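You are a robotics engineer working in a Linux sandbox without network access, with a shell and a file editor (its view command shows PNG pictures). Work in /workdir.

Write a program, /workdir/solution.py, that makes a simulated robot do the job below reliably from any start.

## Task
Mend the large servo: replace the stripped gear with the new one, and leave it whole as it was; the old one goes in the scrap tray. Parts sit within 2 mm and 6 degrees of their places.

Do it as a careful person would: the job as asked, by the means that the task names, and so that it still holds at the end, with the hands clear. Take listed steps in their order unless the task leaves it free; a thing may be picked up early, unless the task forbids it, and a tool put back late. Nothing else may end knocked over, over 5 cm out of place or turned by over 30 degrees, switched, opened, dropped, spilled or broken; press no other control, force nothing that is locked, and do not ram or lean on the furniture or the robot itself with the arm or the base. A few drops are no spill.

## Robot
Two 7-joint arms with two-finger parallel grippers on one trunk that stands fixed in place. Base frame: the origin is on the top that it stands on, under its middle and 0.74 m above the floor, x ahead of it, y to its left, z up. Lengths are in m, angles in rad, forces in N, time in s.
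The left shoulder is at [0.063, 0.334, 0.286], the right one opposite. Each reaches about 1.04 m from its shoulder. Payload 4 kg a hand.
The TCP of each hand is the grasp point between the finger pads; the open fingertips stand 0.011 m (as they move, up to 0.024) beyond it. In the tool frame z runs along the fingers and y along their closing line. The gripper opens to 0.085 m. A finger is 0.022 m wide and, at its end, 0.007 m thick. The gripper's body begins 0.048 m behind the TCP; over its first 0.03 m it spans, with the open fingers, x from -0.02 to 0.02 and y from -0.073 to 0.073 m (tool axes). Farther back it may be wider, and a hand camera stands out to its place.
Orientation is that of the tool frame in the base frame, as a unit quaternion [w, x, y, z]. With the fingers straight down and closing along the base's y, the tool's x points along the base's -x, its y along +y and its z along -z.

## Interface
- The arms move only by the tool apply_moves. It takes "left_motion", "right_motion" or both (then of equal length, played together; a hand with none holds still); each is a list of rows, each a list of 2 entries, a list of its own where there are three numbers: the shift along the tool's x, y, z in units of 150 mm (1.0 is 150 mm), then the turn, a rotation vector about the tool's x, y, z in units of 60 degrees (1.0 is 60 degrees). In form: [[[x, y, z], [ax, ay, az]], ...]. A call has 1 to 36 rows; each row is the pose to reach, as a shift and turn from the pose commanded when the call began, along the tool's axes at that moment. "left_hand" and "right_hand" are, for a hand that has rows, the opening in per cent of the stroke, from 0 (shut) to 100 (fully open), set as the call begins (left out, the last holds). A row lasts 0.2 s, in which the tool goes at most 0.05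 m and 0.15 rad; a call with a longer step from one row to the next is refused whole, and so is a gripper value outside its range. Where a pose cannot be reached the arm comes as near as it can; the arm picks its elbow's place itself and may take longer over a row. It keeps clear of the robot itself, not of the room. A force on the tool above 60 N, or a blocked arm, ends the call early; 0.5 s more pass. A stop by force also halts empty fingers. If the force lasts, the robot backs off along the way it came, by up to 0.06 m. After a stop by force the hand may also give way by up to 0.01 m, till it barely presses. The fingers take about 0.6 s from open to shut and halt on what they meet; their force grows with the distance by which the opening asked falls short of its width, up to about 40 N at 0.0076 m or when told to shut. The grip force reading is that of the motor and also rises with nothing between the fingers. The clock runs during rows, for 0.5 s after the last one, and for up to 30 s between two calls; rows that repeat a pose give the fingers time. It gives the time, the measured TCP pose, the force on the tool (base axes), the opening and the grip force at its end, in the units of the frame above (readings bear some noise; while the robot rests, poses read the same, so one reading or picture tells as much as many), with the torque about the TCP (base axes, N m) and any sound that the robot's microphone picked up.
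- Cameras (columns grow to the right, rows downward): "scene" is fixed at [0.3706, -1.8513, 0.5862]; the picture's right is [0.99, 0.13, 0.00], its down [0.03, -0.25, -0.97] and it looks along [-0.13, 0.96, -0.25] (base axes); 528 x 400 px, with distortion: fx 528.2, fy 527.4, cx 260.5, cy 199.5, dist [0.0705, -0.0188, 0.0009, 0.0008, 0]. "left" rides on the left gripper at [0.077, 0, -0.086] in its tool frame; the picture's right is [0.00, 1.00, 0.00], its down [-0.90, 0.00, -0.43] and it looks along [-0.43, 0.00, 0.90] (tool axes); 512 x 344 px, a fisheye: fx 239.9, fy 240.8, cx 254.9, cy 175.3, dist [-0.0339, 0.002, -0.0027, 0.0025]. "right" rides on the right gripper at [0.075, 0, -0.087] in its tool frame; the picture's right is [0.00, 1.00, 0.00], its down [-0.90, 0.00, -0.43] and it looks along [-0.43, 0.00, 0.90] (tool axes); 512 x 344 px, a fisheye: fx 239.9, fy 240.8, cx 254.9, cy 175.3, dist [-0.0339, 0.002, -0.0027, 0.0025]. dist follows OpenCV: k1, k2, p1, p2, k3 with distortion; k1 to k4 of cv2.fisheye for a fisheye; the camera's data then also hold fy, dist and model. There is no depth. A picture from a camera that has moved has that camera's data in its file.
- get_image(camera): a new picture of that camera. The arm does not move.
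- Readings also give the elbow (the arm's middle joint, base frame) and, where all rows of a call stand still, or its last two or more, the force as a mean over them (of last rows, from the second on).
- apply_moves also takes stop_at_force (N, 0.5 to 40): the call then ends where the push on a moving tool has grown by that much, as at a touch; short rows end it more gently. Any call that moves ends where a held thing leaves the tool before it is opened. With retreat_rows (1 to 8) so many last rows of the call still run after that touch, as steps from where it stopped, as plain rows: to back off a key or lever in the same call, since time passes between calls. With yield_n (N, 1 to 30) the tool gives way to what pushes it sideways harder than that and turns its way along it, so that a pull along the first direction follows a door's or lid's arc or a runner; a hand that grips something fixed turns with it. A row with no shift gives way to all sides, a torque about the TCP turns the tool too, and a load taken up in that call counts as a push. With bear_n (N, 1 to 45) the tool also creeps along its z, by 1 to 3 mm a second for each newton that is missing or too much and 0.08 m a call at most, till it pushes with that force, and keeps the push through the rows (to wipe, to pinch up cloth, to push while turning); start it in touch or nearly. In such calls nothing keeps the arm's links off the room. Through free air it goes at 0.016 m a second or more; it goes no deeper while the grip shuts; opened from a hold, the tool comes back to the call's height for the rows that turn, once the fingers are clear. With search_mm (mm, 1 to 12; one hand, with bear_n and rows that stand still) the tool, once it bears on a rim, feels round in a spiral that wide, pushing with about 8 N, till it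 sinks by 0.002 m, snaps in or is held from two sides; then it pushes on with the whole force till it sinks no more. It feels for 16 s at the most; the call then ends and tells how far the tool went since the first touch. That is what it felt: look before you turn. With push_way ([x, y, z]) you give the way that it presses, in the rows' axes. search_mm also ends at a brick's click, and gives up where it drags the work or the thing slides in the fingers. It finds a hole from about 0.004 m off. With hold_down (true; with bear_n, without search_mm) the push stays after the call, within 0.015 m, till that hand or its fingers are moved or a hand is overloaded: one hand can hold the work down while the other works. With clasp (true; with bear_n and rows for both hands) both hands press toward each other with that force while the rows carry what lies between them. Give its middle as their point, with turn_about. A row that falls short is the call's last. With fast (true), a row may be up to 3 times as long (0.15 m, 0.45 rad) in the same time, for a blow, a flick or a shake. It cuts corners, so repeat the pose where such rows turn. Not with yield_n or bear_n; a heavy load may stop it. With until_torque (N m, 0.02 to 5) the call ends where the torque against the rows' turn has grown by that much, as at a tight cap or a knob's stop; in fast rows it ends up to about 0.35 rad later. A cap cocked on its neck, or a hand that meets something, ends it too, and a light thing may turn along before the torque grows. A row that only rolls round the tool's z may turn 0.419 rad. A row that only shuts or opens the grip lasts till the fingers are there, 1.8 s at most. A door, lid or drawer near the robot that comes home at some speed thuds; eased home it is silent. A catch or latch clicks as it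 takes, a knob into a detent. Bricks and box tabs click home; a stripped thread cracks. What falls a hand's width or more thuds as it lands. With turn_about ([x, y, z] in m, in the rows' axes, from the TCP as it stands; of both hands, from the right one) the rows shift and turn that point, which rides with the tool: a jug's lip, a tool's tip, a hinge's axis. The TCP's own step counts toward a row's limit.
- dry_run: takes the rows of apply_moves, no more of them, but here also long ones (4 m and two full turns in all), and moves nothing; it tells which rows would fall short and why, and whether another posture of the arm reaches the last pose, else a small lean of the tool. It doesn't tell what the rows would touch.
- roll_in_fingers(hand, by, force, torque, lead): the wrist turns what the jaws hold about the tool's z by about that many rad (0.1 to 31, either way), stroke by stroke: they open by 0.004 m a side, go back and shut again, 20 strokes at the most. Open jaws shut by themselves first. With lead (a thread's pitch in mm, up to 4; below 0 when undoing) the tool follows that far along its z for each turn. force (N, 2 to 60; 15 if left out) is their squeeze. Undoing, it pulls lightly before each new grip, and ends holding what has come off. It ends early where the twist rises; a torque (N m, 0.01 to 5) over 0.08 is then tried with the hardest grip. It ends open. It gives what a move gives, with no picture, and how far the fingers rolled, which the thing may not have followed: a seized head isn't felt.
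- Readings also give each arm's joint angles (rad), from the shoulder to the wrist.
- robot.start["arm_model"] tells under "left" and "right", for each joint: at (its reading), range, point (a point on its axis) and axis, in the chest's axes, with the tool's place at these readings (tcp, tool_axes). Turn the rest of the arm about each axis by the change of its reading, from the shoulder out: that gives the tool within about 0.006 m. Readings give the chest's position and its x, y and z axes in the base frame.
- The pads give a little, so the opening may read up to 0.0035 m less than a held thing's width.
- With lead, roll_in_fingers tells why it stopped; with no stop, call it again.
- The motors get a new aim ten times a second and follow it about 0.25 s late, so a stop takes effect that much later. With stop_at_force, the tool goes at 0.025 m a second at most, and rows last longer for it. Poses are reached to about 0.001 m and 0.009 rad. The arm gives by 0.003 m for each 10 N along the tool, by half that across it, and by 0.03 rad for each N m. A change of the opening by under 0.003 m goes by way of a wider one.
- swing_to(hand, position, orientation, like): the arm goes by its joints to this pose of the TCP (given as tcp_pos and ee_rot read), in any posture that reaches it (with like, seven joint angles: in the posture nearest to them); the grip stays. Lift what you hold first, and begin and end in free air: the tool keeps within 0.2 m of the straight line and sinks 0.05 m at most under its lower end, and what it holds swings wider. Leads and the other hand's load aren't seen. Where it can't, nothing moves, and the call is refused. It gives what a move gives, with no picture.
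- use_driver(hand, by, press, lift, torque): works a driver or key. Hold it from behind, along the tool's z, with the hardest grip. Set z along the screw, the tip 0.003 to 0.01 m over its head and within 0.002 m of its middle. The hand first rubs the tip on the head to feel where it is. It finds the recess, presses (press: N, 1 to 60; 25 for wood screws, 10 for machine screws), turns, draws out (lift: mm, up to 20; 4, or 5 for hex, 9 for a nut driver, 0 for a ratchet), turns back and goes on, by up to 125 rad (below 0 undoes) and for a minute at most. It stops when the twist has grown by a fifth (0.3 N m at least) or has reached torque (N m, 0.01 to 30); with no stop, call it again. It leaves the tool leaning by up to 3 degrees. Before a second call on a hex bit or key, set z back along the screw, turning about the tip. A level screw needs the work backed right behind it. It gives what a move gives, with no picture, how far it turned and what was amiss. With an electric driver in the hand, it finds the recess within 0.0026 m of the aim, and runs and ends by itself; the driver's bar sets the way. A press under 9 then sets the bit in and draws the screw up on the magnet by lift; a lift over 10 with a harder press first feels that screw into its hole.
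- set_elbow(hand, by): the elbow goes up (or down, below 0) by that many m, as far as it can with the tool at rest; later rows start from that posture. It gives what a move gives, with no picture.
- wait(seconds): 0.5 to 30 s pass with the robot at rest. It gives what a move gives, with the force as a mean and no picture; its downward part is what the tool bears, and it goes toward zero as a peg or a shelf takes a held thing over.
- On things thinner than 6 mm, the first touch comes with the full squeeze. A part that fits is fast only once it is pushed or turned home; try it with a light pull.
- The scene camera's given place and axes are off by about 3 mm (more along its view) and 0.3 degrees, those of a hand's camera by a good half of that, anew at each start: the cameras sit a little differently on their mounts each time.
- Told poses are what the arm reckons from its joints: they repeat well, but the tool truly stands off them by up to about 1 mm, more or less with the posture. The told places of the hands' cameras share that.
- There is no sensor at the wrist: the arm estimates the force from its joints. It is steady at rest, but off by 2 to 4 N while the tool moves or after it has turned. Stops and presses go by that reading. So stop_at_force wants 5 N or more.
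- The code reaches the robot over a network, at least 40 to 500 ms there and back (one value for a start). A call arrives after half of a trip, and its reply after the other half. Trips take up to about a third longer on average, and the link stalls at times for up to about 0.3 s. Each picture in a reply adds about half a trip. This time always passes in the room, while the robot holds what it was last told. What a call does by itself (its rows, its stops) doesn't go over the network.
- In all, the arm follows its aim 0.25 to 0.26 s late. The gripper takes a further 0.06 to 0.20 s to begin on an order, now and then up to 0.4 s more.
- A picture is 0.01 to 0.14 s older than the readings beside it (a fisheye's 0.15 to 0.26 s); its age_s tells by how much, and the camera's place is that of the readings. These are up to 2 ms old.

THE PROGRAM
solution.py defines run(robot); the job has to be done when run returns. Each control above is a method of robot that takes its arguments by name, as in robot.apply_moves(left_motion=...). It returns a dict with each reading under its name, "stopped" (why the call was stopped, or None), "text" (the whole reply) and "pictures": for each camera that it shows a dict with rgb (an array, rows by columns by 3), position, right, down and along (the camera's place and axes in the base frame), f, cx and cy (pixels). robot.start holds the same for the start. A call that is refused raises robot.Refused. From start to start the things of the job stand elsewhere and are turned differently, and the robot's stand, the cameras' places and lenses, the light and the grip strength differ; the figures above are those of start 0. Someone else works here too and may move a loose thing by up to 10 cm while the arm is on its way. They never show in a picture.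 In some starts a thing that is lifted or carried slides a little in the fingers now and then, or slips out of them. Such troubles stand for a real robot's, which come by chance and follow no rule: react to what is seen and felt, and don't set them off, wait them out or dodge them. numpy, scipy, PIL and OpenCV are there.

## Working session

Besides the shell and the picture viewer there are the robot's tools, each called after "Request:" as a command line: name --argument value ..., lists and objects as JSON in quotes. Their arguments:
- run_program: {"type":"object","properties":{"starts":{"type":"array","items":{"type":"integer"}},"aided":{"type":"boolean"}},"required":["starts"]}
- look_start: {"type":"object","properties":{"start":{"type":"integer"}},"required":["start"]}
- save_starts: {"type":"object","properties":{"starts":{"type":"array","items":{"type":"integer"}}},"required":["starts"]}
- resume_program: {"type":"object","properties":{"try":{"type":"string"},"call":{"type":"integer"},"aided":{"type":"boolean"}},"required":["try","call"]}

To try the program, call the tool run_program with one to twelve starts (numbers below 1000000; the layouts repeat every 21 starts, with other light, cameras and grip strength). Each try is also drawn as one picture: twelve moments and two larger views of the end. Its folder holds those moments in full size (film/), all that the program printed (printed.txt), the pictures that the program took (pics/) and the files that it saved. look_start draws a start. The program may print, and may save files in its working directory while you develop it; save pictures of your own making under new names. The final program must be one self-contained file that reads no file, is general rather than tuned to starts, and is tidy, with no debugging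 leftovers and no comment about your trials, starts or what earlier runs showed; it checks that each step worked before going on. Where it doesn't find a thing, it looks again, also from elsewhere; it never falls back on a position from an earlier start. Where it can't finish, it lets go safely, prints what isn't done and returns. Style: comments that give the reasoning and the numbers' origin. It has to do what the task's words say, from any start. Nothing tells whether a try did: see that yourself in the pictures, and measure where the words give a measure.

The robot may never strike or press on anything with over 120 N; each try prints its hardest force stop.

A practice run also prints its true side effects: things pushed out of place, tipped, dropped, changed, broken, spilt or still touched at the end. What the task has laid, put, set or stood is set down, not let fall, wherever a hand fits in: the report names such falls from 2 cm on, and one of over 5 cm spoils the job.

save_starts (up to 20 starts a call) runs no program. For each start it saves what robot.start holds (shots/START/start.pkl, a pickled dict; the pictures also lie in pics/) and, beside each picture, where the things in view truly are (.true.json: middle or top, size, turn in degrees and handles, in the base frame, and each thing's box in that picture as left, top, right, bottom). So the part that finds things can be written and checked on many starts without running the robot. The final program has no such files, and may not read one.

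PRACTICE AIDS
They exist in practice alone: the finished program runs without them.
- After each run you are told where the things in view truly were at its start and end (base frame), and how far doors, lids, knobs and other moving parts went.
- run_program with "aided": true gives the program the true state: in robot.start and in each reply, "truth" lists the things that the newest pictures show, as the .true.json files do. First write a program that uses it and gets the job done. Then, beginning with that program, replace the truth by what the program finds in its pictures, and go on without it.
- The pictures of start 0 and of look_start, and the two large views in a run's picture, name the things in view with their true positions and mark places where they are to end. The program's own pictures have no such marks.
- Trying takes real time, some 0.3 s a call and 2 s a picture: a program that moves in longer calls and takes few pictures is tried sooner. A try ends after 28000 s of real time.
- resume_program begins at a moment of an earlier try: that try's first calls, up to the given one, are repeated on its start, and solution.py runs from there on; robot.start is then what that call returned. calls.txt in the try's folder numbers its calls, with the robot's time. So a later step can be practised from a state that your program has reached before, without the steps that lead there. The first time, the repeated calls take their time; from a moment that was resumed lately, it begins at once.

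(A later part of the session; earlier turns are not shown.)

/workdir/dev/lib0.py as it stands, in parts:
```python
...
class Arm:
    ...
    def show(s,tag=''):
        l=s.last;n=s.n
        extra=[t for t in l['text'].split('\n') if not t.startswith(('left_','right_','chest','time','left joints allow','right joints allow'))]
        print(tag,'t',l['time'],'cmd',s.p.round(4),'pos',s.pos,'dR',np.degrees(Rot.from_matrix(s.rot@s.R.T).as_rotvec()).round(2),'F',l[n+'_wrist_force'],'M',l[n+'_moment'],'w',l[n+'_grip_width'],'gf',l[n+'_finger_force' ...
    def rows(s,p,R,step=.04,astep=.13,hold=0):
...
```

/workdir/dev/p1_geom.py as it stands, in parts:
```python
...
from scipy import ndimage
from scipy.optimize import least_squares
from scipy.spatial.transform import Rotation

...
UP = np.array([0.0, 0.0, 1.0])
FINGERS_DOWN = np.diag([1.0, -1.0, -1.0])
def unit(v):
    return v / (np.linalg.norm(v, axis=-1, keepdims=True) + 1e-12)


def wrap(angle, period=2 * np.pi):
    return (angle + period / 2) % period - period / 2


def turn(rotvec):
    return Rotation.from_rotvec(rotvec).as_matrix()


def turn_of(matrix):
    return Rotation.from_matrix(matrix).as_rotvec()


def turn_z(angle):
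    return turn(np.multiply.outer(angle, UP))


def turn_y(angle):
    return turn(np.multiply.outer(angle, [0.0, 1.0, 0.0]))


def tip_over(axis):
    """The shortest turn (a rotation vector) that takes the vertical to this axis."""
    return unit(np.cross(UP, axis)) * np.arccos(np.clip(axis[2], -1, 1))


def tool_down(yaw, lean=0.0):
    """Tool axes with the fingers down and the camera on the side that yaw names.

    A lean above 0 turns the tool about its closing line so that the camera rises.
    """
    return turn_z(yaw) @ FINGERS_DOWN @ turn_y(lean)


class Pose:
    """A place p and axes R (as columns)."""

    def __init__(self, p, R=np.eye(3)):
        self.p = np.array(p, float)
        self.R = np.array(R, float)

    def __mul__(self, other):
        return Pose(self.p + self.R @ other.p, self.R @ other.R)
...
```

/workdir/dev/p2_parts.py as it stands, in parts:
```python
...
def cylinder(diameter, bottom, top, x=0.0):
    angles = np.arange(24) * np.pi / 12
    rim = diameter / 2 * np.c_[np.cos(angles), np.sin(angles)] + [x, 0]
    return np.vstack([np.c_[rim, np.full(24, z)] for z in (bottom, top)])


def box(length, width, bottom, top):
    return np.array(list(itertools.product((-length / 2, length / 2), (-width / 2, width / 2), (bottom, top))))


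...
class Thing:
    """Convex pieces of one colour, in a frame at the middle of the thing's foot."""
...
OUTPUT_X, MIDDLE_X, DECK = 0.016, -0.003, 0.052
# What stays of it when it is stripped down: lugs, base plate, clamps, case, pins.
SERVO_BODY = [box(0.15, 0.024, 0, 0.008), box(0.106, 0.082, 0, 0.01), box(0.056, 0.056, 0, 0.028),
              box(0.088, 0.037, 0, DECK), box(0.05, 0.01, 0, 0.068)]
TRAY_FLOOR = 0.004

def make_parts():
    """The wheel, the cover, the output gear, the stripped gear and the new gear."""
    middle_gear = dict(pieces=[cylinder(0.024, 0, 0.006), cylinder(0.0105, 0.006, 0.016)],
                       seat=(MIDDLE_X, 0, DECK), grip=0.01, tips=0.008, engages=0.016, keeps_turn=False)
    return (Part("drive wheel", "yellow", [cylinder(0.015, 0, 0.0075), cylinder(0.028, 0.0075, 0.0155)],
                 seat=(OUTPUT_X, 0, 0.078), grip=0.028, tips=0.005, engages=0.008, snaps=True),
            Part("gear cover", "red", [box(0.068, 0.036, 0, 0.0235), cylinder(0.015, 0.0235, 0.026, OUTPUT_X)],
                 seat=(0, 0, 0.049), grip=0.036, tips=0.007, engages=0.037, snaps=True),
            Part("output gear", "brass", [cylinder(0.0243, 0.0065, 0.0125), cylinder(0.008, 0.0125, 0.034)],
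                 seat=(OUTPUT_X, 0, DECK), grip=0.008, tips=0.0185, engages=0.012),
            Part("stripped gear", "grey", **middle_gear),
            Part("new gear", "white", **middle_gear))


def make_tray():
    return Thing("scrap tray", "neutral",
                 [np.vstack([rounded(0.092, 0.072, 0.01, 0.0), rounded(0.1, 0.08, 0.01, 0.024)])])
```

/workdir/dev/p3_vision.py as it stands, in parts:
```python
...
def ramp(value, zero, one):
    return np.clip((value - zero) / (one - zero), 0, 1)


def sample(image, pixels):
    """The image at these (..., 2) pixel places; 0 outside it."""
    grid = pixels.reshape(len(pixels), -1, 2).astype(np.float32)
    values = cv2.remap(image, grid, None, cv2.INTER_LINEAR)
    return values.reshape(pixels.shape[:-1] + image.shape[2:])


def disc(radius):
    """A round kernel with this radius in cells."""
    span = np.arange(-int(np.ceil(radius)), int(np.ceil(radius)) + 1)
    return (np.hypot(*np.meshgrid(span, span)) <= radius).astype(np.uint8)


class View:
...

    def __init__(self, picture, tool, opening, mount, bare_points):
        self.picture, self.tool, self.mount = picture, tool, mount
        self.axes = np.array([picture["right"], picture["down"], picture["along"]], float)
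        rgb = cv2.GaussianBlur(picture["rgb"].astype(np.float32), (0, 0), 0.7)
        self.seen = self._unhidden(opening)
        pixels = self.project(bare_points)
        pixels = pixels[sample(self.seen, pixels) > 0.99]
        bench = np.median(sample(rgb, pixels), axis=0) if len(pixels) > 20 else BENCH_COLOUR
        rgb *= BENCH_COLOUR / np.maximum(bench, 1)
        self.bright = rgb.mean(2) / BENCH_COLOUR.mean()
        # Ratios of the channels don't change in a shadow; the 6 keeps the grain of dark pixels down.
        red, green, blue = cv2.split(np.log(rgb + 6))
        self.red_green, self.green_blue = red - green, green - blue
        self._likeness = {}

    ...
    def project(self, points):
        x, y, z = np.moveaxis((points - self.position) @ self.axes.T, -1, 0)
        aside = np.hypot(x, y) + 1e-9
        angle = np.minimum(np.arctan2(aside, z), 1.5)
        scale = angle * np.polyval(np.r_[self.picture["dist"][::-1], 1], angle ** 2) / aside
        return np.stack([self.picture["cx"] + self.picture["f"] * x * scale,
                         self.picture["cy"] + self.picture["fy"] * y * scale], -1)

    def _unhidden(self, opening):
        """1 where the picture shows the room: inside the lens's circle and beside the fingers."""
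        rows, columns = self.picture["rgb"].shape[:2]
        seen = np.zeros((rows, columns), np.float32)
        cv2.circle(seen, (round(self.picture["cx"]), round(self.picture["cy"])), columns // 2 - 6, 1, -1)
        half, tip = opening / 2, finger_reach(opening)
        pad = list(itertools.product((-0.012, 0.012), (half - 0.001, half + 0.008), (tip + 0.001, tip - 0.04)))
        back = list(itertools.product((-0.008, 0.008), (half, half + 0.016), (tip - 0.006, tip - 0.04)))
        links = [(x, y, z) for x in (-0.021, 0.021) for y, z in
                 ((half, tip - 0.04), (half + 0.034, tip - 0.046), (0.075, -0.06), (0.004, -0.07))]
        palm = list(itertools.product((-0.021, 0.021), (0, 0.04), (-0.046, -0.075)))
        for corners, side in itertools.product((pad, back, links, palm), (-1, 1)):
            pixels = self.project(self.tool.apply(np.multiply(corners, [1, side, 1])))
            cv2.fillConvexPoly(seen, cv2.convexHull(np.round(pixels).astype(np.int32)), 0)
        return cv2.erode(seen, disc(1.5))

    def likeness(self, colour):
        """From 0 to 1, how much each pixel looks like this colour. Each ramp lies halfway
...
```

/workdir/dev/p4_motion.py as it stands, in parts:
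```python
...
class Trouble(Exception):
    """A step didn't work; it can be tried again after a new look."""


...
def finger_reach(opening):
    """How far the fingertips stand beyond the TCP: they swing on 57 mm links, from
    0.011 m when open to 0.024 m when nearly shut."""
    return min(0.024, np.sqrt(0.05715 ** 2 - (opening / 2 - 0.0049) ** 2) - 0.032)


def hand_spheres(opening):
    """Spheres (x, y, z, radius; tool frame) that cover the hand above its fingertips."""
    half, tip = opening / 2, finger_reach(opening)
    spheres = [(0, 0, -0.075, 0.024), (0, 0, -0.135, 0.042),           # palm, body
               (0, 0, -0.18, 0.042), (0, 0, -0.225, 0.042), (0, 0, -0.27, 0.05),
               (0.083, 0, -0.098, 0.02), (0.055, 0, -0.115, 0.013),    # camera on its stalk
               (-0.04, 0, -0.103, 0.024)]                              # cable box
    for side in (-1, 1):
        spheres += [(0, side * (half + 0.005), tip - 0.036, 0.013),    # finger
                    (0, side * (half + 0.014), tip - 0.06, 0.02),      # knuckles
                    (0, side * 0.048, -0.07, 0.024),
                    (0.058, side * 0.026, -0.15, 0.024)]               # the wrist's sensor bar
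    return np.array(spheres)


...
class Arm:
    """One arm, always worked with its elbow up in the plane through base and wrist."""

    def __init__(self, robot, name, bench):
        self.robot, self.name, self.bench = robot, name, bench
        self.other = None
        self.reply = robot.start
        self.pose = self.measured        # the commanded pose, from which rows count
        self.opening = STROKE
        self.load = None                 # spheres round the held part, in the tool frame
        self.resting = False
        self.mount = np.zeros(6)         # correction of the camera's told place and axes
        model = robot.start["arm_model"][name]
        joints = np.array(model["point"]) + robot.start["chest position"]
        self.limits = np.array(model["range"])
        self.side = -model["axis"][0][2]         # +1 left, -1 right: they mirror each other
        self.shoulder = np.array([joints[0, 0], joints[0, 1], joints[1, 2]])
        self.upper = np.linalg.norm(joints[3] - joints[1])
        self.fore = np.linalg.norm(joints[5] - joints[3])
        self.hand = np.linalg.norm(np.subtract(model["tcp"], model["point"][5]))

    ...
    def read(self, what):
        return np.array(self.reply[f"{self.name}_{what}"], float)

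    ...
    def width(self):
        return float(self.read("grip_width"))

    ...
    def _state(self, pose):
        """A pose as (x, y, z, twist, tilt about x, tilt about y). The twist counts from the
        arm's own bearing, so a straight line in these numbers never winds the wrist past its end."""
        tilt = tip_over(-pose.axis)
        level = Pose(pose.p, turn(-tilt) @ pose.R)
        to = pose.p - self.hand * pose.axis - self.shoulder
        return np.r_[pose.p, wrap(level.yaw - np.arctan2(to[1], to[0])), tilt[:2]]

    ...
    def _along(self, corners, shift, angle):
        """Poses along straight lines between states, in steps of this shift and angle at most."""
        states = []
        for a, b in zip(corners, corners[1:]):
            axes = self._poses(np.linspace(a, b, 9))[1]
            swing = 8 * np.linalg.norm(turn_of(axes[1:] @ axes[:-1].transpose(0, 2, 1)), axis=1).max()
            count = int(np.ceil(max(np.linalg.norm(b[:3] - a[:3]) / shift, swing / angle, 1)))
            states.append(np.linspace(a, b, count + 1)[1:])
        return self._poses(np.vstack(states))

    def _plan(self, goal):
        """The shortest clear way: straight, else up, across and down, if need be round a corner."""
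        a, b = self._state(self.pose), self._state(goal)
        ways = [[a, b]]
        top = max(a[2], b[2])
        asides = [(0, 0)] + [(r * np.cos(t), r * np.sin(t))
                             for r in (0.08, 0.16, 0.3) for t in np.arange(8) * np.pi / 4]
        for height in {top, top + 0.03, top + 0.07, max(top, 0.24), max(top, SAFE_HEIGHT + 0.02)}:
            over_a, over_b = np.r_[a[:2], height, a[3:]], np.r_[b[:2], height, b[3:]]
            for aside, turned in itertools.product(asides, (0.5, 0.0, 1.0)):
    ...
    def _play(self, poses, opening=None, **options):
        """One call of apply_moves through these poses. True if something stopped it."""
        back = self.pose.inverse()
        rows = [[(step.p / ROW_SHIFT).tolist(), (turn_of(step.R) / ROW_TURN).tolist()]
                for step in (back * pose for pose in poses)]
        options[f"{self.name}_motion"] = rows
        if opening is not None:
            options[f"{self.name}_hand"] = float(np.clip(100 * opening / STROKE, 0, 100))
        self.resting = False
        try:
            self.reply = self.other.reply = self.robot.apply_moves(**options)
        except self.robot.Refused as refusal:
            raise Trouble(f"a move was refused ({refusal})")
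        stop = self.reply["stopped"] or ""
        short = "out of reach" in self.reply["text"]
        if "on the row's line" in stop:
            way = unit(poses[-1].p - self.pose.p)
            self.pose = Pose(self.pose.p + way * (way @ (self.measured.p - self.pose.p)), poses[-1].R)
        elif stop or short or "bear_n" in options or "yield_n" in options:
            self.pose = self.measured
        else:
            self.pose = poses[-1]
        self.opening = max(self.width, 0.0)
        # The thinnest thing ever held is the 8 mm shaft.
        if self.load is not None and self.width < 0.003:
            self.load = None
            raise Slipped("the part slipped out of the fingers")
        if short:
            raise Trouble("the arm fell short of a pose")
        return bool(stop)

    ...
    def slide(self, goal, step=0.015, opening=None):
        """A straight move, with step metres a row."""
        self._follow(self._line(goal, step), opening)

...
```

View /tmp/a.png

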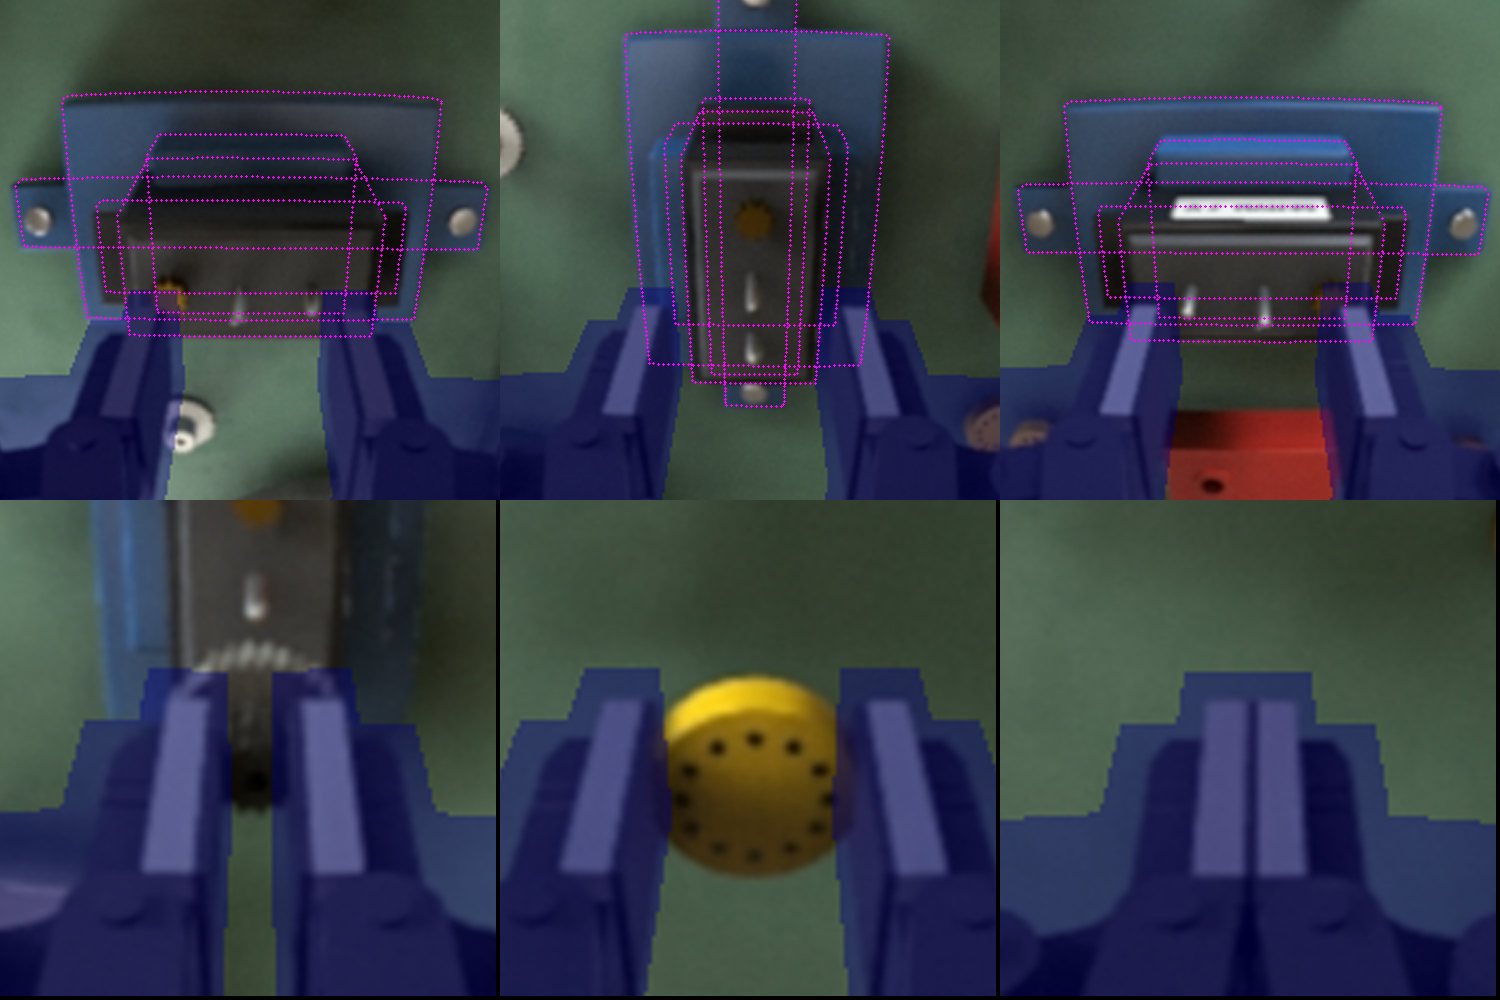

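```bash
cd /workdir && mv dev/p4_motion.py dev/p5_motion.py && python3 - <<'E'
import re
def sub(f,a,b):
    s=open(f).read(); assert a in s,(f,a); open(f,'w').write(s.replace(a,b))
f='dev/p1_geom.py'
s=open(f).read()
s=s[:s.index('class Pose')]+'''def combinations(*choices):
    """All combinations of the choices, as one array for each."""
    return [np.array(column) for column in zip(*itertools.product(*choices))]


def all_round(count):
    return np.arange(count) * 2 * np.pi / count


def distance_to_segment(points, a, b):
    a, b = np.asarray(a, float), np.asarray(b, float)
    along = np.clip((points - a) @ (b - a) / ((b - a) @ (b - a)), 0, 1)
    return np.linalg.norm(points - a - along[..., None] * (b - a), axis=-1)


class Pose:
    """A place p and axes R (as columns), or a whole array of them."""

    def __init__(self, p, R=np.eye(3)):
        shape = np.broadcast_shapes(np.shape(p)[:-1], np.shape(R)[:-2])
        self.p = np.broadcast_to(p, shape + (3,)).astype(float)
        self.R = np.broadcast_to(R, shape + (3, 3)).astype(float)

    def __getitem__(self, index):
        return Pose(self.p[index], self.R[index])

    def __mul__(self, other):
        return Pose(self.apply(other.p), self.R @ other.R)

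    def inverse(self):
        return Pose(-self.R.T @ self.p, self.R.T)

    def apply(self, points):
        return np.einsum("...ij,...j->...i", self.R, points) + self.p

    def shifted(self, by):
        return Pose(self.p + by, self.R)

    def raised(self, by):
        return self.shifted(np.multiply.outer(by, UP))

    @property
    def axis(self):
        return self.R[..., 2]

    @property
    def tilt(self):
        return np.arccos(np.clip(self.R[..., 2, 2], -1, 1))

    @property
    def yaw(self):
        return np.arctan2(self.R[..., 1, 0], self.R[..., 0, 0])
'''
s=s.replace('from scipy.optimize import least_squares\n','')
open(f,'w').write(s)

f='dev/p2_parts.py'
sub(f,'''SERVO_BODY = [box(0.15, 0.024, 0, 0.008), box(0.106, 0.082, 0, 0.01), box(0.056, 0.056, 0, 0.028),
              box(0.088, 0.037, 0, DECK), box(0.05, 0.01, 0, 0.068)]
''','')
sub(f,"# What stays of it when it is stripped down: lugs, base plate, clamps, case, pins.\n","")
sub(f,'''def make_tray():''','''def make_servo():
    """What stays when it is stripped down: lugs, base plate, clamps, tabs, case and pins."""
    return Thing("servo", "blue",
                 [box(0.16, 0.023, 0, 0.006), box(0.12, 0.08, 0, 0.006), box(0.06, 0.052, 0, 0.024),
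                  box(0.088, 0.028, 0.032, 0.037), box(0.068, 0.036, 0, DECK), box(0.046, 0.006, DECK, 0.068)])


def make_tray():''')
sub(f,"engages=0.037","engages=0.017")

f='dev/p3_vision.py'
sub(f,"def __init__(self, picture, tool, opening, mount, bare_points):","def __init__(self, picture, tool, opening, mount, bare_points, pillars):")
sub(f,"self._unhidden(opening)","self._unhidden(opening, pillars)")
sub(f,'''def _unhidden(self, opening):
        """1 where the picture shows the room: inside the lens's circle and beside the fingers."""''','''def _unhidden(self, opening, pillars):
        """1 where the picture shows the room: inside the lens's circle, and beside the fingers
        and the pillars (the trunk and the arms' feet, which are as grey as a gear)."""''')
sub(f,"(-0.012, 0.012), (half - 0.001, half + 0.008), (tip + 0.001, tip - 0.04)","(-0.011, 0.011), (half, half + 0.007), (tip - 0.001, tip - 0.04)")
sub(f,'''        return cv2.erode(seen, disc(1.5))''','''        for a, b, radius in pillars:
            for centre in np.linspace(a, b, 2 + int(1.5 * np.linalg.norm(np.subtract(a, b)) / radius)):
                sight = unit(centre - self.position)
                if sight @ self.axes[2] > 0.2:
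                    pixels = self.project(Pose(centre, turn(tip_over(sight))).apply(cylinder(2 * radius, 0, 0)))
                    cv2.fillConvexPoly(seen, cv2.convexHull(np.round(pixels).astype(np.int32)), 0)
        return cv2.erode(seen, disc(1))''')
E
cat > dev/p4_bench.py <<'E'
# ======================================================================
# The map of the bench
# ======================================================================

CELL = 0.005
GRID = np.dstack(np.meshgrid(np.arange(-0.2, 0.8, CELL), np.arange(-1.0, 1.0, CELL), 0.0, indexing="ij"))
TALLEST = 0.27                       # the leaflet on its stand
LEVELS = (0.0, 0.01, 0.02, 0.035, 0.05, 0.07, 0.09, 0.12, 0.16, 0.21)
WALL = 9.0


def footprint(points, margin=0.0):
    """The cells under the convex hull of these points."""
    cells = np.round((points[:, :2] - GRID[0, 0, :2]) / CELL).astype(np.int32)[:, ::-1]
    under = cv2.fillConvexPoly(np.zeros(GRID.shape[:2], np.uint8), cv2.convexHull(cells.copy()), 1)
    return cv2.dilate(under, disc(margin / CELL)) > 0


def around(values, outer, inner=0.0):
    """For each cell, the mean of the values between these distances from it."""
    kernel = disc(outer / CELL).astype(np.float32)
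    if inner:
        hole = disc(inner / CELL)
        kernel -= np.pad(hole, (len(kernel) - len(hole)) // 2)
    return cv2.filter2D(values.astype(np.float32), -1, kernel / kernel.sum())


class Bench:
    """How high things may stand on each cell. What hasn't been seen counts as taken."""

    def __init__(self, things):
        self.things = things
        self.handled = None              # the part being taken, which is no obstacle
        self.carved = np.full(GRID.shape[:2], TALLEST, np.float32)
        self.indoors = np.zeros(GRID.shape[:2], bool)
        self._state, self._heights = None, {}

    def no_wall_between(self, points):
        self.indoors = footprint(np.vstack([GRID[self.indoors], points]))

    def bare_points(self):
        """Points of the bare top. Before any picture: the strip that the robot itself stands on."""
        bare = self.carved == 0
        if not bare.any():
            bare = footprint(box(0.3, 0.6, 0, 0) + [0.15, 0, 0])
        return GRID[::3, ::3][bare[::3, ::3]]

    def carve(self, view):
        """The air is free wherever the bench's top is seen through it. Gives the cells seen bare."""
        top = cv2.erode((view.likeness("bench") * view.seen > 0.5).astype(np.uint8), disc(1.5))
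        _, labels, stats, _ = cv2.connectedComponentsWithStats(top, connectivity=4)
        # Small green patches are print, such as the squares of a chess diagram.
        top = (top * (stats[:, cv2.CC_STAT_AREA] > 2500)[labels]).astype(np.float32)
        for level in LEVELS[::-1]:
            free = sample(top, view.project(GRID + level * UP)) > 0.99
            self.carved = np.where(free, np.minimum(self.carved, np.float32(level)), self.carved)
        if free.any():
            self.no_wall_between(GRID[free])
        return free

    def heights(self, radius=0.0):
        """The greatest height within this radius of each cell."""
        state = [self.carved, self.indoors, self.handled] + [thing.pose for thing in self.things]
        if self._state is None or any(now is not then for now, then in zip(state, self._state)):
            heights = self.carved.copy()
            known = [thing for thing in self.things if thing.pose is not None]
            for thing in known:          # carving leaves a skirt round a thing; its model doesn't
                heights[footprint(thing.pose.apply(thing.corners), 0.025)] = 0
            for thing in known:
                for piece in thing.pieces * (thing is not self.handled):
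                    corners = thing.pose.apply(piece)
                    heights = np.maximum(heights, footprint(corners) * np.float32(corners[:, 2].max()))
            self._state, self._heights = state, {0: np.where(self.indoors, heights, np.float32(WALL))}
        cells = int(np.ceil(radius / CELL))
        if cells not in self._heights:
            self._heights[cells] = cv2.dilate(self._heights[0], disc(cells))
        return self._heights[cells]

    def headroom(self, centres, radii):
        """How far spheres (..., k, 3) with these k radii are above what lies under them."""
        cells = np.round((centres[..., :2] - GRID[0, 0, :2]) / CELL).astype(int)
        cells = np.clip(cells, 0, np.array(GRID.shape[:2]) - 1)
        under = [self.heights(radius)[cells[..., k, 0], cells[..., k, 1]] for k, radius in enumerate(radii)]
        return centres[..., 2] - radii - np.stack(under, -1)
E
cat > dev/p5_motion.py <<'E'
# ======================================================================
# The arms
# ======================================================================

STROKE = 0.085                           # full opening
ROW_SHIFT, ROW_TURN = 0.150, np.pi / 3   # the units of a row
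MOST_ROWS = 36
CAMERA_IN_TOOL = np.array([0.076, 0.0, -0.087])
SAFE_HEIGHT = TALLEST + 0.05             # with the TCP this high the hand clears everything
# Every part is taken and put straight from this far above: the cover's skirt then clears the
# shaft by 13 mm, and the camera sees the part past the fingertips.
LIFT = 0.05

# The trunk as capsules (end, end, radius), measured in the scene camera's pictures:
# its foot, the two long edges of the plate on it, and the mast that leans backward.
TRUNK = [((0.0, 0.0, 0.0), (0.0, 0.0, 0.045), 0.052),
         ((-0.11, 0.012, 0.093), (0.061, 0.012, 0.093), 0.016),
         ((-0.11, -0.012, 0.093), (0.061, -0.012, 0.093), 0.016),
         ((0.0, 0.0, 0.1), (-0.175, 0.0, 0.8), 0.02)]
SELF_MARGIN = 0.008                      # the arm model is good to 0.006 m


class Trouble(Exception):
    """A step didn't work; it can be tried again after a new look."""


def finger_reach(opening):
    """How far the fingertips stand beyond the TCP: they swing on 57 mm links, from
    0.011 m when open to 0.024 m when nearly shut."""
    return min(0.024, np.sqrt(0.05715 ** 2 - (opening / 2 - 0.0049) ** 2) - 0.032)


def hand_spheres(opening):
    """Spheres (x, y, z, radius; tool frame) that cover the hand above its fingertips."""
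    half, tip = opening / 2, finger_reach(opening)
    spheres = [(0, 0, -0.075, 0.024), (0, 0, -0.135, 0.042),           # palm, body
               (0, 0, -0.18, 0.042), (0, 0, -0.225, 0.042), (0, 0, -0.27, 0.05),
               (0.083, 0, -0.098, 0.02), (0.055, 0, -0.115, 0.013),    # camera on its stalk
               (-0.04, 0, -0.103, 0.024)]                              # cable box
    for side in (-1, 1):
        spheres += [(0, side * (half + 0.005), tip - 0.036, 0.013),    # finger
                    (0, side * (half + 0.014), tip - 0.06, 0.02),      # knuckles
                    (0, side * 0.048, -0.07, 0.024),
                    (0.058, side * 0.026, -0.15, 0.024)]               # the wrist's sensor bar
    return np.array(spheres)


def fingertips(opening):
    """Spheres in the four corners of the fingertips."""
    half = opening / 2 + 0.0035
    return np.array(list(itertools.product((-0.008, 0.008), (-half, half), [finger_reach(opening) - 0.003], [0.003])))


class Arm:
    """One arm, always worked with its elbow up in the plane through base and wrist."""

    def __init__(self, robot, name, bench):
        self.robot, self.name, self.bench = robot, name, bench
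        self.other = None
        self.reply = robot.start
        self.pose = self.measured        # the commanded pose, from which rows count
        self.home = None                 # where it waits while the other arm moves
        self.part, self.held = None, None    # what it holds, and that part's pose in the tool frame
        self.sounds = ""
        self.mount = np.zeros(3)         # correction of the camera's told place
        model = robot.start["arm_model"][name]
        joints = np.array(model["point"]) + robot.start["chest position"]
        self.limits = np.array(model["range"])
        self.side = -model["axis"][0][2]         # +1 left, -1 right: they mirror each other
        self.shoulder = np.array([joints[0, 0], joints[0, 1], joints[1, 2]])
        self.foot = (self.shoulder * [1, 1, 0], self.shoulder, 0.05)
        self.upper = np.linalg.norm(joints[3] - joints[1])
        self.fore = np.linalg.norm(joints[5] - joints[3])
        self.hand = np.linalg.norm(np.subtract(model["tcp"], model["point"][5]))

    # ---- readings

    def read(self, what):
        return np.array(self.reply[f"{self.name}_{what}"], float)

    @property
    def measured(self):
        return Pose(self.read("tcp_pos"), Rotation.from_quat(np.roll(self.read("ee_rot"), -1)).as_matrix())

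    @property
    def width(self):
        return float(np.clip(self.read("grip_width"), 0, STROKE))

    def capsules(self):
        """This arm as the other one's obstacle: at home, where it will be when that one moves."""
        tool, elbow = self.measured, self.read("elbow")
        if self.home is not None and self.pose is not self.home:
            tool, elbow = self.home, self.solve(self.home[None])[1][0]
        wrist = tool.p - self.hand * tool.axis
        return [self.foot, (self.shoulder, elbow, 0.055), (elbow, wrist, 0.06), (wrist, tool.p - 0.08 * tool.axis, 0.1)]

    def load(self, opening):
        """Spheres that keep 10 mm round the fingertips and the held part."""
        spheres = fingertips(opening)
        if self.part is not None:
            corners = self.held.apply(np.vstack([piece[::len(piece) // 8] for piece in self.part.pieces]))
            spheres = np.vstack([spheres, np.c_[corners, np.zeros(len(corners))]])
        return spheres + [0, 0, 0, 0.01]

    # ---- what can be reached, and without touching anything

    def solve(self, tools):
        """Joint angles, elbows and wrists for a row of tool poses."""
        wrist = tools.p - self.hand * tools.axis
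        to = wrist - self.shoulder
        bearing = np.arctan2(to[:, 1], to[:, 0])
        cosine = ((to ** 2).sum(1) - self.upper ** 2 - self.fore ** 2) / (2 * self.upper * self.fore)
        bend = np.arccos(np.clip(cosine, -1, 1))
        pitch = (np.arctan2(np.hypot(to[:, 0], to[:, 1]), to[:, 2])
                 - np.arctan2(self.fore * np.sin(bend), self.upper + self.fore * np.cos(bend)))
        elbow = self.shoulder + self.upper * (turn_z(bearing) @ turn_y(pitch))[:, :, 2]
        # What is left for the wrist is a z-y-z turn; its last joint reads 0 with the camera outward.
        rest = (turn_z(bearing) @ turn_y(pitch + bend)).transpose(0, 2, 1) @ tools.R @ turn_z(np.pi)
        roll = wrap(np.arctan2(rest[:, 1, 2], rest[:, 0, 2]), np.pi)
        rest = turn_z(-roll) @ rest
        nod, twist = np.arctan2(rest[:, 0, 2], rest[:, 2, 2]), np.arctan2(rest[:, 1, 0], rest[:, 1, 1])
        angles = np.stack([-self.side * bearing, pitch, 0 * bend, bend, self.side * roll, nod, self.side * twist], 1)
        return angles, elbow, wrist

    def room(self, tools, opening, load=np.zeros((0, 4))):
        """For a row of tool poses, the least clearance in m; below 0 if it touches or can't be reached."""
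        angles, elbow, wrist = self.solve(tools)
        spheres = np.vstack([hand_spheres(opening), load])
        hand = tools[:, None].apply(spheres[:, :3])
        share = np.linspace(0, 1, 7)[None, :, None]
        forearm = wrist[:, None] + share * (elbow - wrist)[:, None]
        upper_arm = elbow[:, None] + share[:, :4] * (self.shoulder - elbow)[:, None]
        centres, radii = np.concatenate([hand, forearm, upper_arm], 1), np.r_[spheres[:, 3], np.full(11, 0.052)]
        gaps = [distance_to_segment(centres, a, b) - radii - radius for a, b, radius in TRUNK + self.other.capsules()]
        gaps.append(distance_to_segment(hand, *self.foot[:2]) - spheres[:, 3] - 0.055)
        room = np.minimum(np.hstack(gaps).min(1) - SELF_MARGIN, self.bench.headroom(centres, radii).min(1))

        # The elbow wanders a little by itself, so the rolling joints keep more in reserve.
        reserve = np.array([0.3, 0.1, 0.0, 0.025, 0.3, 0.1, 0.3])
        within = (angles > self.limits[:, 0] + reserve) & (angles < self.limits[:, 1] - reserve)
        # Near a stretched elbow, or with a straight wrist rolled aside, small steps need large turns.
        steady = (angles[:, 3] > 0.3) & ((np.abs(angles[:, 5]) > 0.2) | (np.abs(angles[:, 4]) < 0.6))
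        return np.where(within.all(1) & steady & (np.abs(angles[:, 4]) < 1.4), room, -1.0)

    def effort(self, tools, opening, on_servo=False):
        """How awkward it is to come straight down to each of these poses; inf where it can't be done.

        On the servo the fingertips' room is known from its build, which the map is too coarse for.
        """
        room = np.min([self.room(tools.raised(rise), opening) for rise in (0, LIFT / 2, LIFT)], 0)
        tips = fingertips(opening)
        free = on_servo | (self.bench.headroom(tools[:, None].apply(tips[:, :3]), tips[:, 3]).min(1) > 0)
        angles = self.solve(tools)[0]
        cost = (4 * (np.pi - tools.tilt) + 2 * ramp(room, 0.015, 0) + ramp(np.abs(angles[:, 6]), 1.6, 2.8)
                + ramp(angles[:, 3], self.limits[3, 1] - 0.12, self.limits[3, 1]))
        return np.where(free & (room > 0), cost, np.inf)

    def distance(self, tools):
        """How far these poses are from the present one, in m; a radian of twist counts as 0.1 m."""
        twist = self.solve(tools)[0][:, 6] - self.solve(self.pose[None])[0][0, 6]
        return np.linalg.norm(tools.p - self.pose.p, axis=1) + 0.1 * np.abs(twist)

    # ---- ways through free air

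    def _state(self, pose, near=0.0):
        """A pose as (x, y, z, twist, tilt about x, tilt about y). The twist counts from the
        arm's own bearing, so a straight line in these numbers never winds the wrist past its end."""
        tilt = tip_over(-pose.axis)
        level = Pose(pose.p, turn(-tilt) @ pose.R)
        to = pose.p - self.hand * pose.axis - self.shoulder
        return np.r_[pose.p, near + wrap(level.yaw - np.arctan2(to[1], to[0]) - near), tilt[:2]]

    def _poses(self, states):
        tilt = turn(np.c_[states[:, 4:], np.zeros(len(states))])
        to = states[:, :3] + self.hand * tilt[:, :, 2] - self.shoulder
        return Pose(states[:, :3], tilt @ turn_z(states[:, 3] + np.arctan2(to[:, 1], to[:, 0])) @ FINGERS_DOWN)

    def _along(self, corners, shift, angle):
        """Poses along straight lines between states, in steps of this shift and angle at most."""
        states = []
        for a, b in zip(corners, corners[1:]):
            axes = self._poses(np.linspace(a, b, 9)).R
            swing = 8 * np.linalg.norm(turn_of(axes[1:] @ axes[:-1].transpose(0, 2, 1)), axis=1).max()
            count = int(np.ceil(max(np.linalg.norm(b[:3] - a[:3]) / shift, swing / angle, 1)))
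            states.append(np.linspace(a, b, count + 1)[1:])
        return self._poses(np.vstack(states))

    def _plan(self, goal, opening):
        """The shortest clear way: straight, else up, across and down, if need be round a corner."""
        a, b = self._state(self.pose, self.side * self.read("joint angles")[6]), self._state(goal)
        ways = [[a, b]]
        top = max(a[2], b[2])
        asides = [(0, 0)] + [(r * np.cos(t), r * np.sin(t)) for r in (0.08, 0.16, 0.3, 0.4) for t in all_round(8)]
        for height in {top, top + 0.03, top + 0.07, max(top, 0.24), max(top, SAFE_HEIGHT + 0.02)}:
            over_a, over_b = np.r_[a[:2], height, a[3:]], np.r_[b[:2], height, b[3:]]
            for aside, turned in itertools.product(asides, (0.5, 0.0, 1.0)):
                corner = np.r_[(a[:2] + b[:2]) / 2 + aside, height, a[3:] + turned * (b[3:] - a[3:])]
                ways.append([a, over_a, corner, over_b, b])
        ways.sort(key=lambda way: np.linalg.norm(np.diff(way, axis=0) * [1, 1, 1, 0.1, 0.1, 0.1], axis=1).sum())

        load = self.load(opening)
        # Where an end itself is tight, the way may be as tight near that end, but no tighter.
        ends = [min(self.room(end[None], opening, load)[0], 0) - 0.002 for end in (self.pose, goal)]
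        for way in ways:
            way = [a] + ([state for last, state in zip(way, way[1:]) if not np.allclose(state, last)] or [b])
            tools = self._along(way, 0.012, 0.12)
            need = np.zeros(len(tools.p))
            need[:5] = ends[0]
            for end, room in zip((a, b), ends):
                near = np.linalg.norm(tools.p[:, :2] - end[:2], axis=1) < 0.005
                need[near] = np.minimum(need[near], room)
            if (self.room(tools, opening, load) >= need).all():
                return way
        return None

    # ---- moving

    def _play(self, poses, opening=None, **options):
        """One call of apply_moves through these poses. Gives the reason if something stopped it."""
        back = self.pose.inverse()
        options[f"{self.name}_motion"] = [[(step.p / ROW_SHIFT).tolist(), (turn_of(step.R) / ROW_TURN).tolist()]
                                          for step in (back * pose for pose in poses)]
        if opening is not None:
            options[f"{self.name}_hand"] = float(np.clip(100 * opening / STROKE, 0, 100))
        try:
            self.reply = self.other.reply = self.robot.apply_moves(**options)
        except self.robot.Refused as refusal:
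            raise Trouble(f"a move was refused ({refusal})")
        self.sounds += "".join(line for line in self.reply["text"].split("\n") if line.startswith("heard"))
        stop = self.reply["stopped"] or ""
        short = "out of reach" in self.reply["text"]
        if "on the row's line" in stop:
            way = unit(poses[-1].p - self.pose.p)
            self.pose = Pose(self.pose.p + way * (way @ (self.measured.p - self.pose.p)), poses[-1].R)
        else:
            self.pose = self.measured if stop or short else poses[-1]
        # The thinnest thing ever held is the shaft's 6 mm tip.
        if self.part is not None and self.width < 0.003:
            name, self.part = self.part.name, None
            raise Trouble(f"the {name} slipped out of the fingers")
        if short:
            raise Trouble("the arm fell short of a pose")
        return stop

    def _follow(self, poses, opening=None):
        for first in range(0, len(poses), MOST_ROWS):
            stop = self._play(poses[first:first + MOST_ROWS], None if first else opening)
            if stop:
                raise Trouble(f"a move was cut short ({stop})")

    def _line(self, goal, step):
        shift, swing = goal.p - self.pose.p, turn_of(goal.R @ self.pose.R.T)
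        count = int(np.clip(np.ceil(max(np.linalg.norm(shift) / step, np.linalg.norm(swing) / 0.1)), 1, MOST_ROWS))
        return [Pose(self.pose.p + shift * k / count, turn(swing * k / count) @ self.pose.R)
                for k in range(1, count + 1)]

    def slide(self, goal, step=0.012):
        """A straight move, with step metres a row."""
        self._follow(self._line(goal, step))

    def feel(self, depth, force=6.0, step=0.002):
        """Go straight down by this much, or till a touch. True if it touched."""
        return bool(self._play(self._line(self.pose.raised(-depth), step), stop_at_force=force))

    def search(self):
        """Feel round for the hole, pressing downward."""
        self._play([self.pose] * 5, bear_n=10, search_mm=4, push_way=(self.pose.R.T @ -UP).tolist())

    def set_fingers(self, opening):
        self._follow([self.pose] * 3, opening)

    def travel(self, goal, opening=None):
        """Go through free air, once the other arm is at home. False if there is no clear way."""
        way = self._plan(goal, max(self.width, opening or 0.0))
        if way is None:
            return False
        if goal is not self.home:
            self.other.go_home()
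        # A part is carried at 0.1 m/s, an empty hand goes at nearly the rows' limit.
        # Two still rows let it settle, as a picture may be a quarter of a second old.
        poses = list(self._along(way, 0.04 if self.part is None else 0.02, 0.135))
        self._follow(poses + [goal] * 2, opening if abs((opening or 0) - self.width) > 0.003 else None)
        return True

    def travel_to_best(self, tools, costs, opening=None):
        """Go to the cheapest of these poses that there is a way to. Gives its index, or None."""
        for index in np.argsort(costs)[:6]:
            if np.isfinite(costs[index]) and self.travel(tools[index], opening):
                return index
        return None

    def stations(self, bearings, radius):
        """Poses high over the bench, with the camera outward; bearings above 0 are to the arm's own side."""
        yaws = self.side * np.radians(bearings)
        return Pose(self.foot[0] + radius * turn_z(yaws)[..., 0] + SAFE_HEIGHT * UP, tool_down(yaws))

    def choose_home(self):
        """As far round to its own side as the room has been seen to be free, with 3 cm to spare."""
        stations = self.stations(np.arange(75, -1, -15), 0.35)
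        roomy = self.room(stations, STROKE, hand_spheres(STROKE)[:8] + [0, 0, 0, 0.03]) > 0
        self.home = stations[np.argmax(roomy)] if roomy.any() else self.pose

    def go_home(self):
        if self.home is not None and self.pose is not self.home and not self.travel(self.home):
            raise Trouble(f"the {self.name} arm finds no way out")
E
```

```text
(no output)
```

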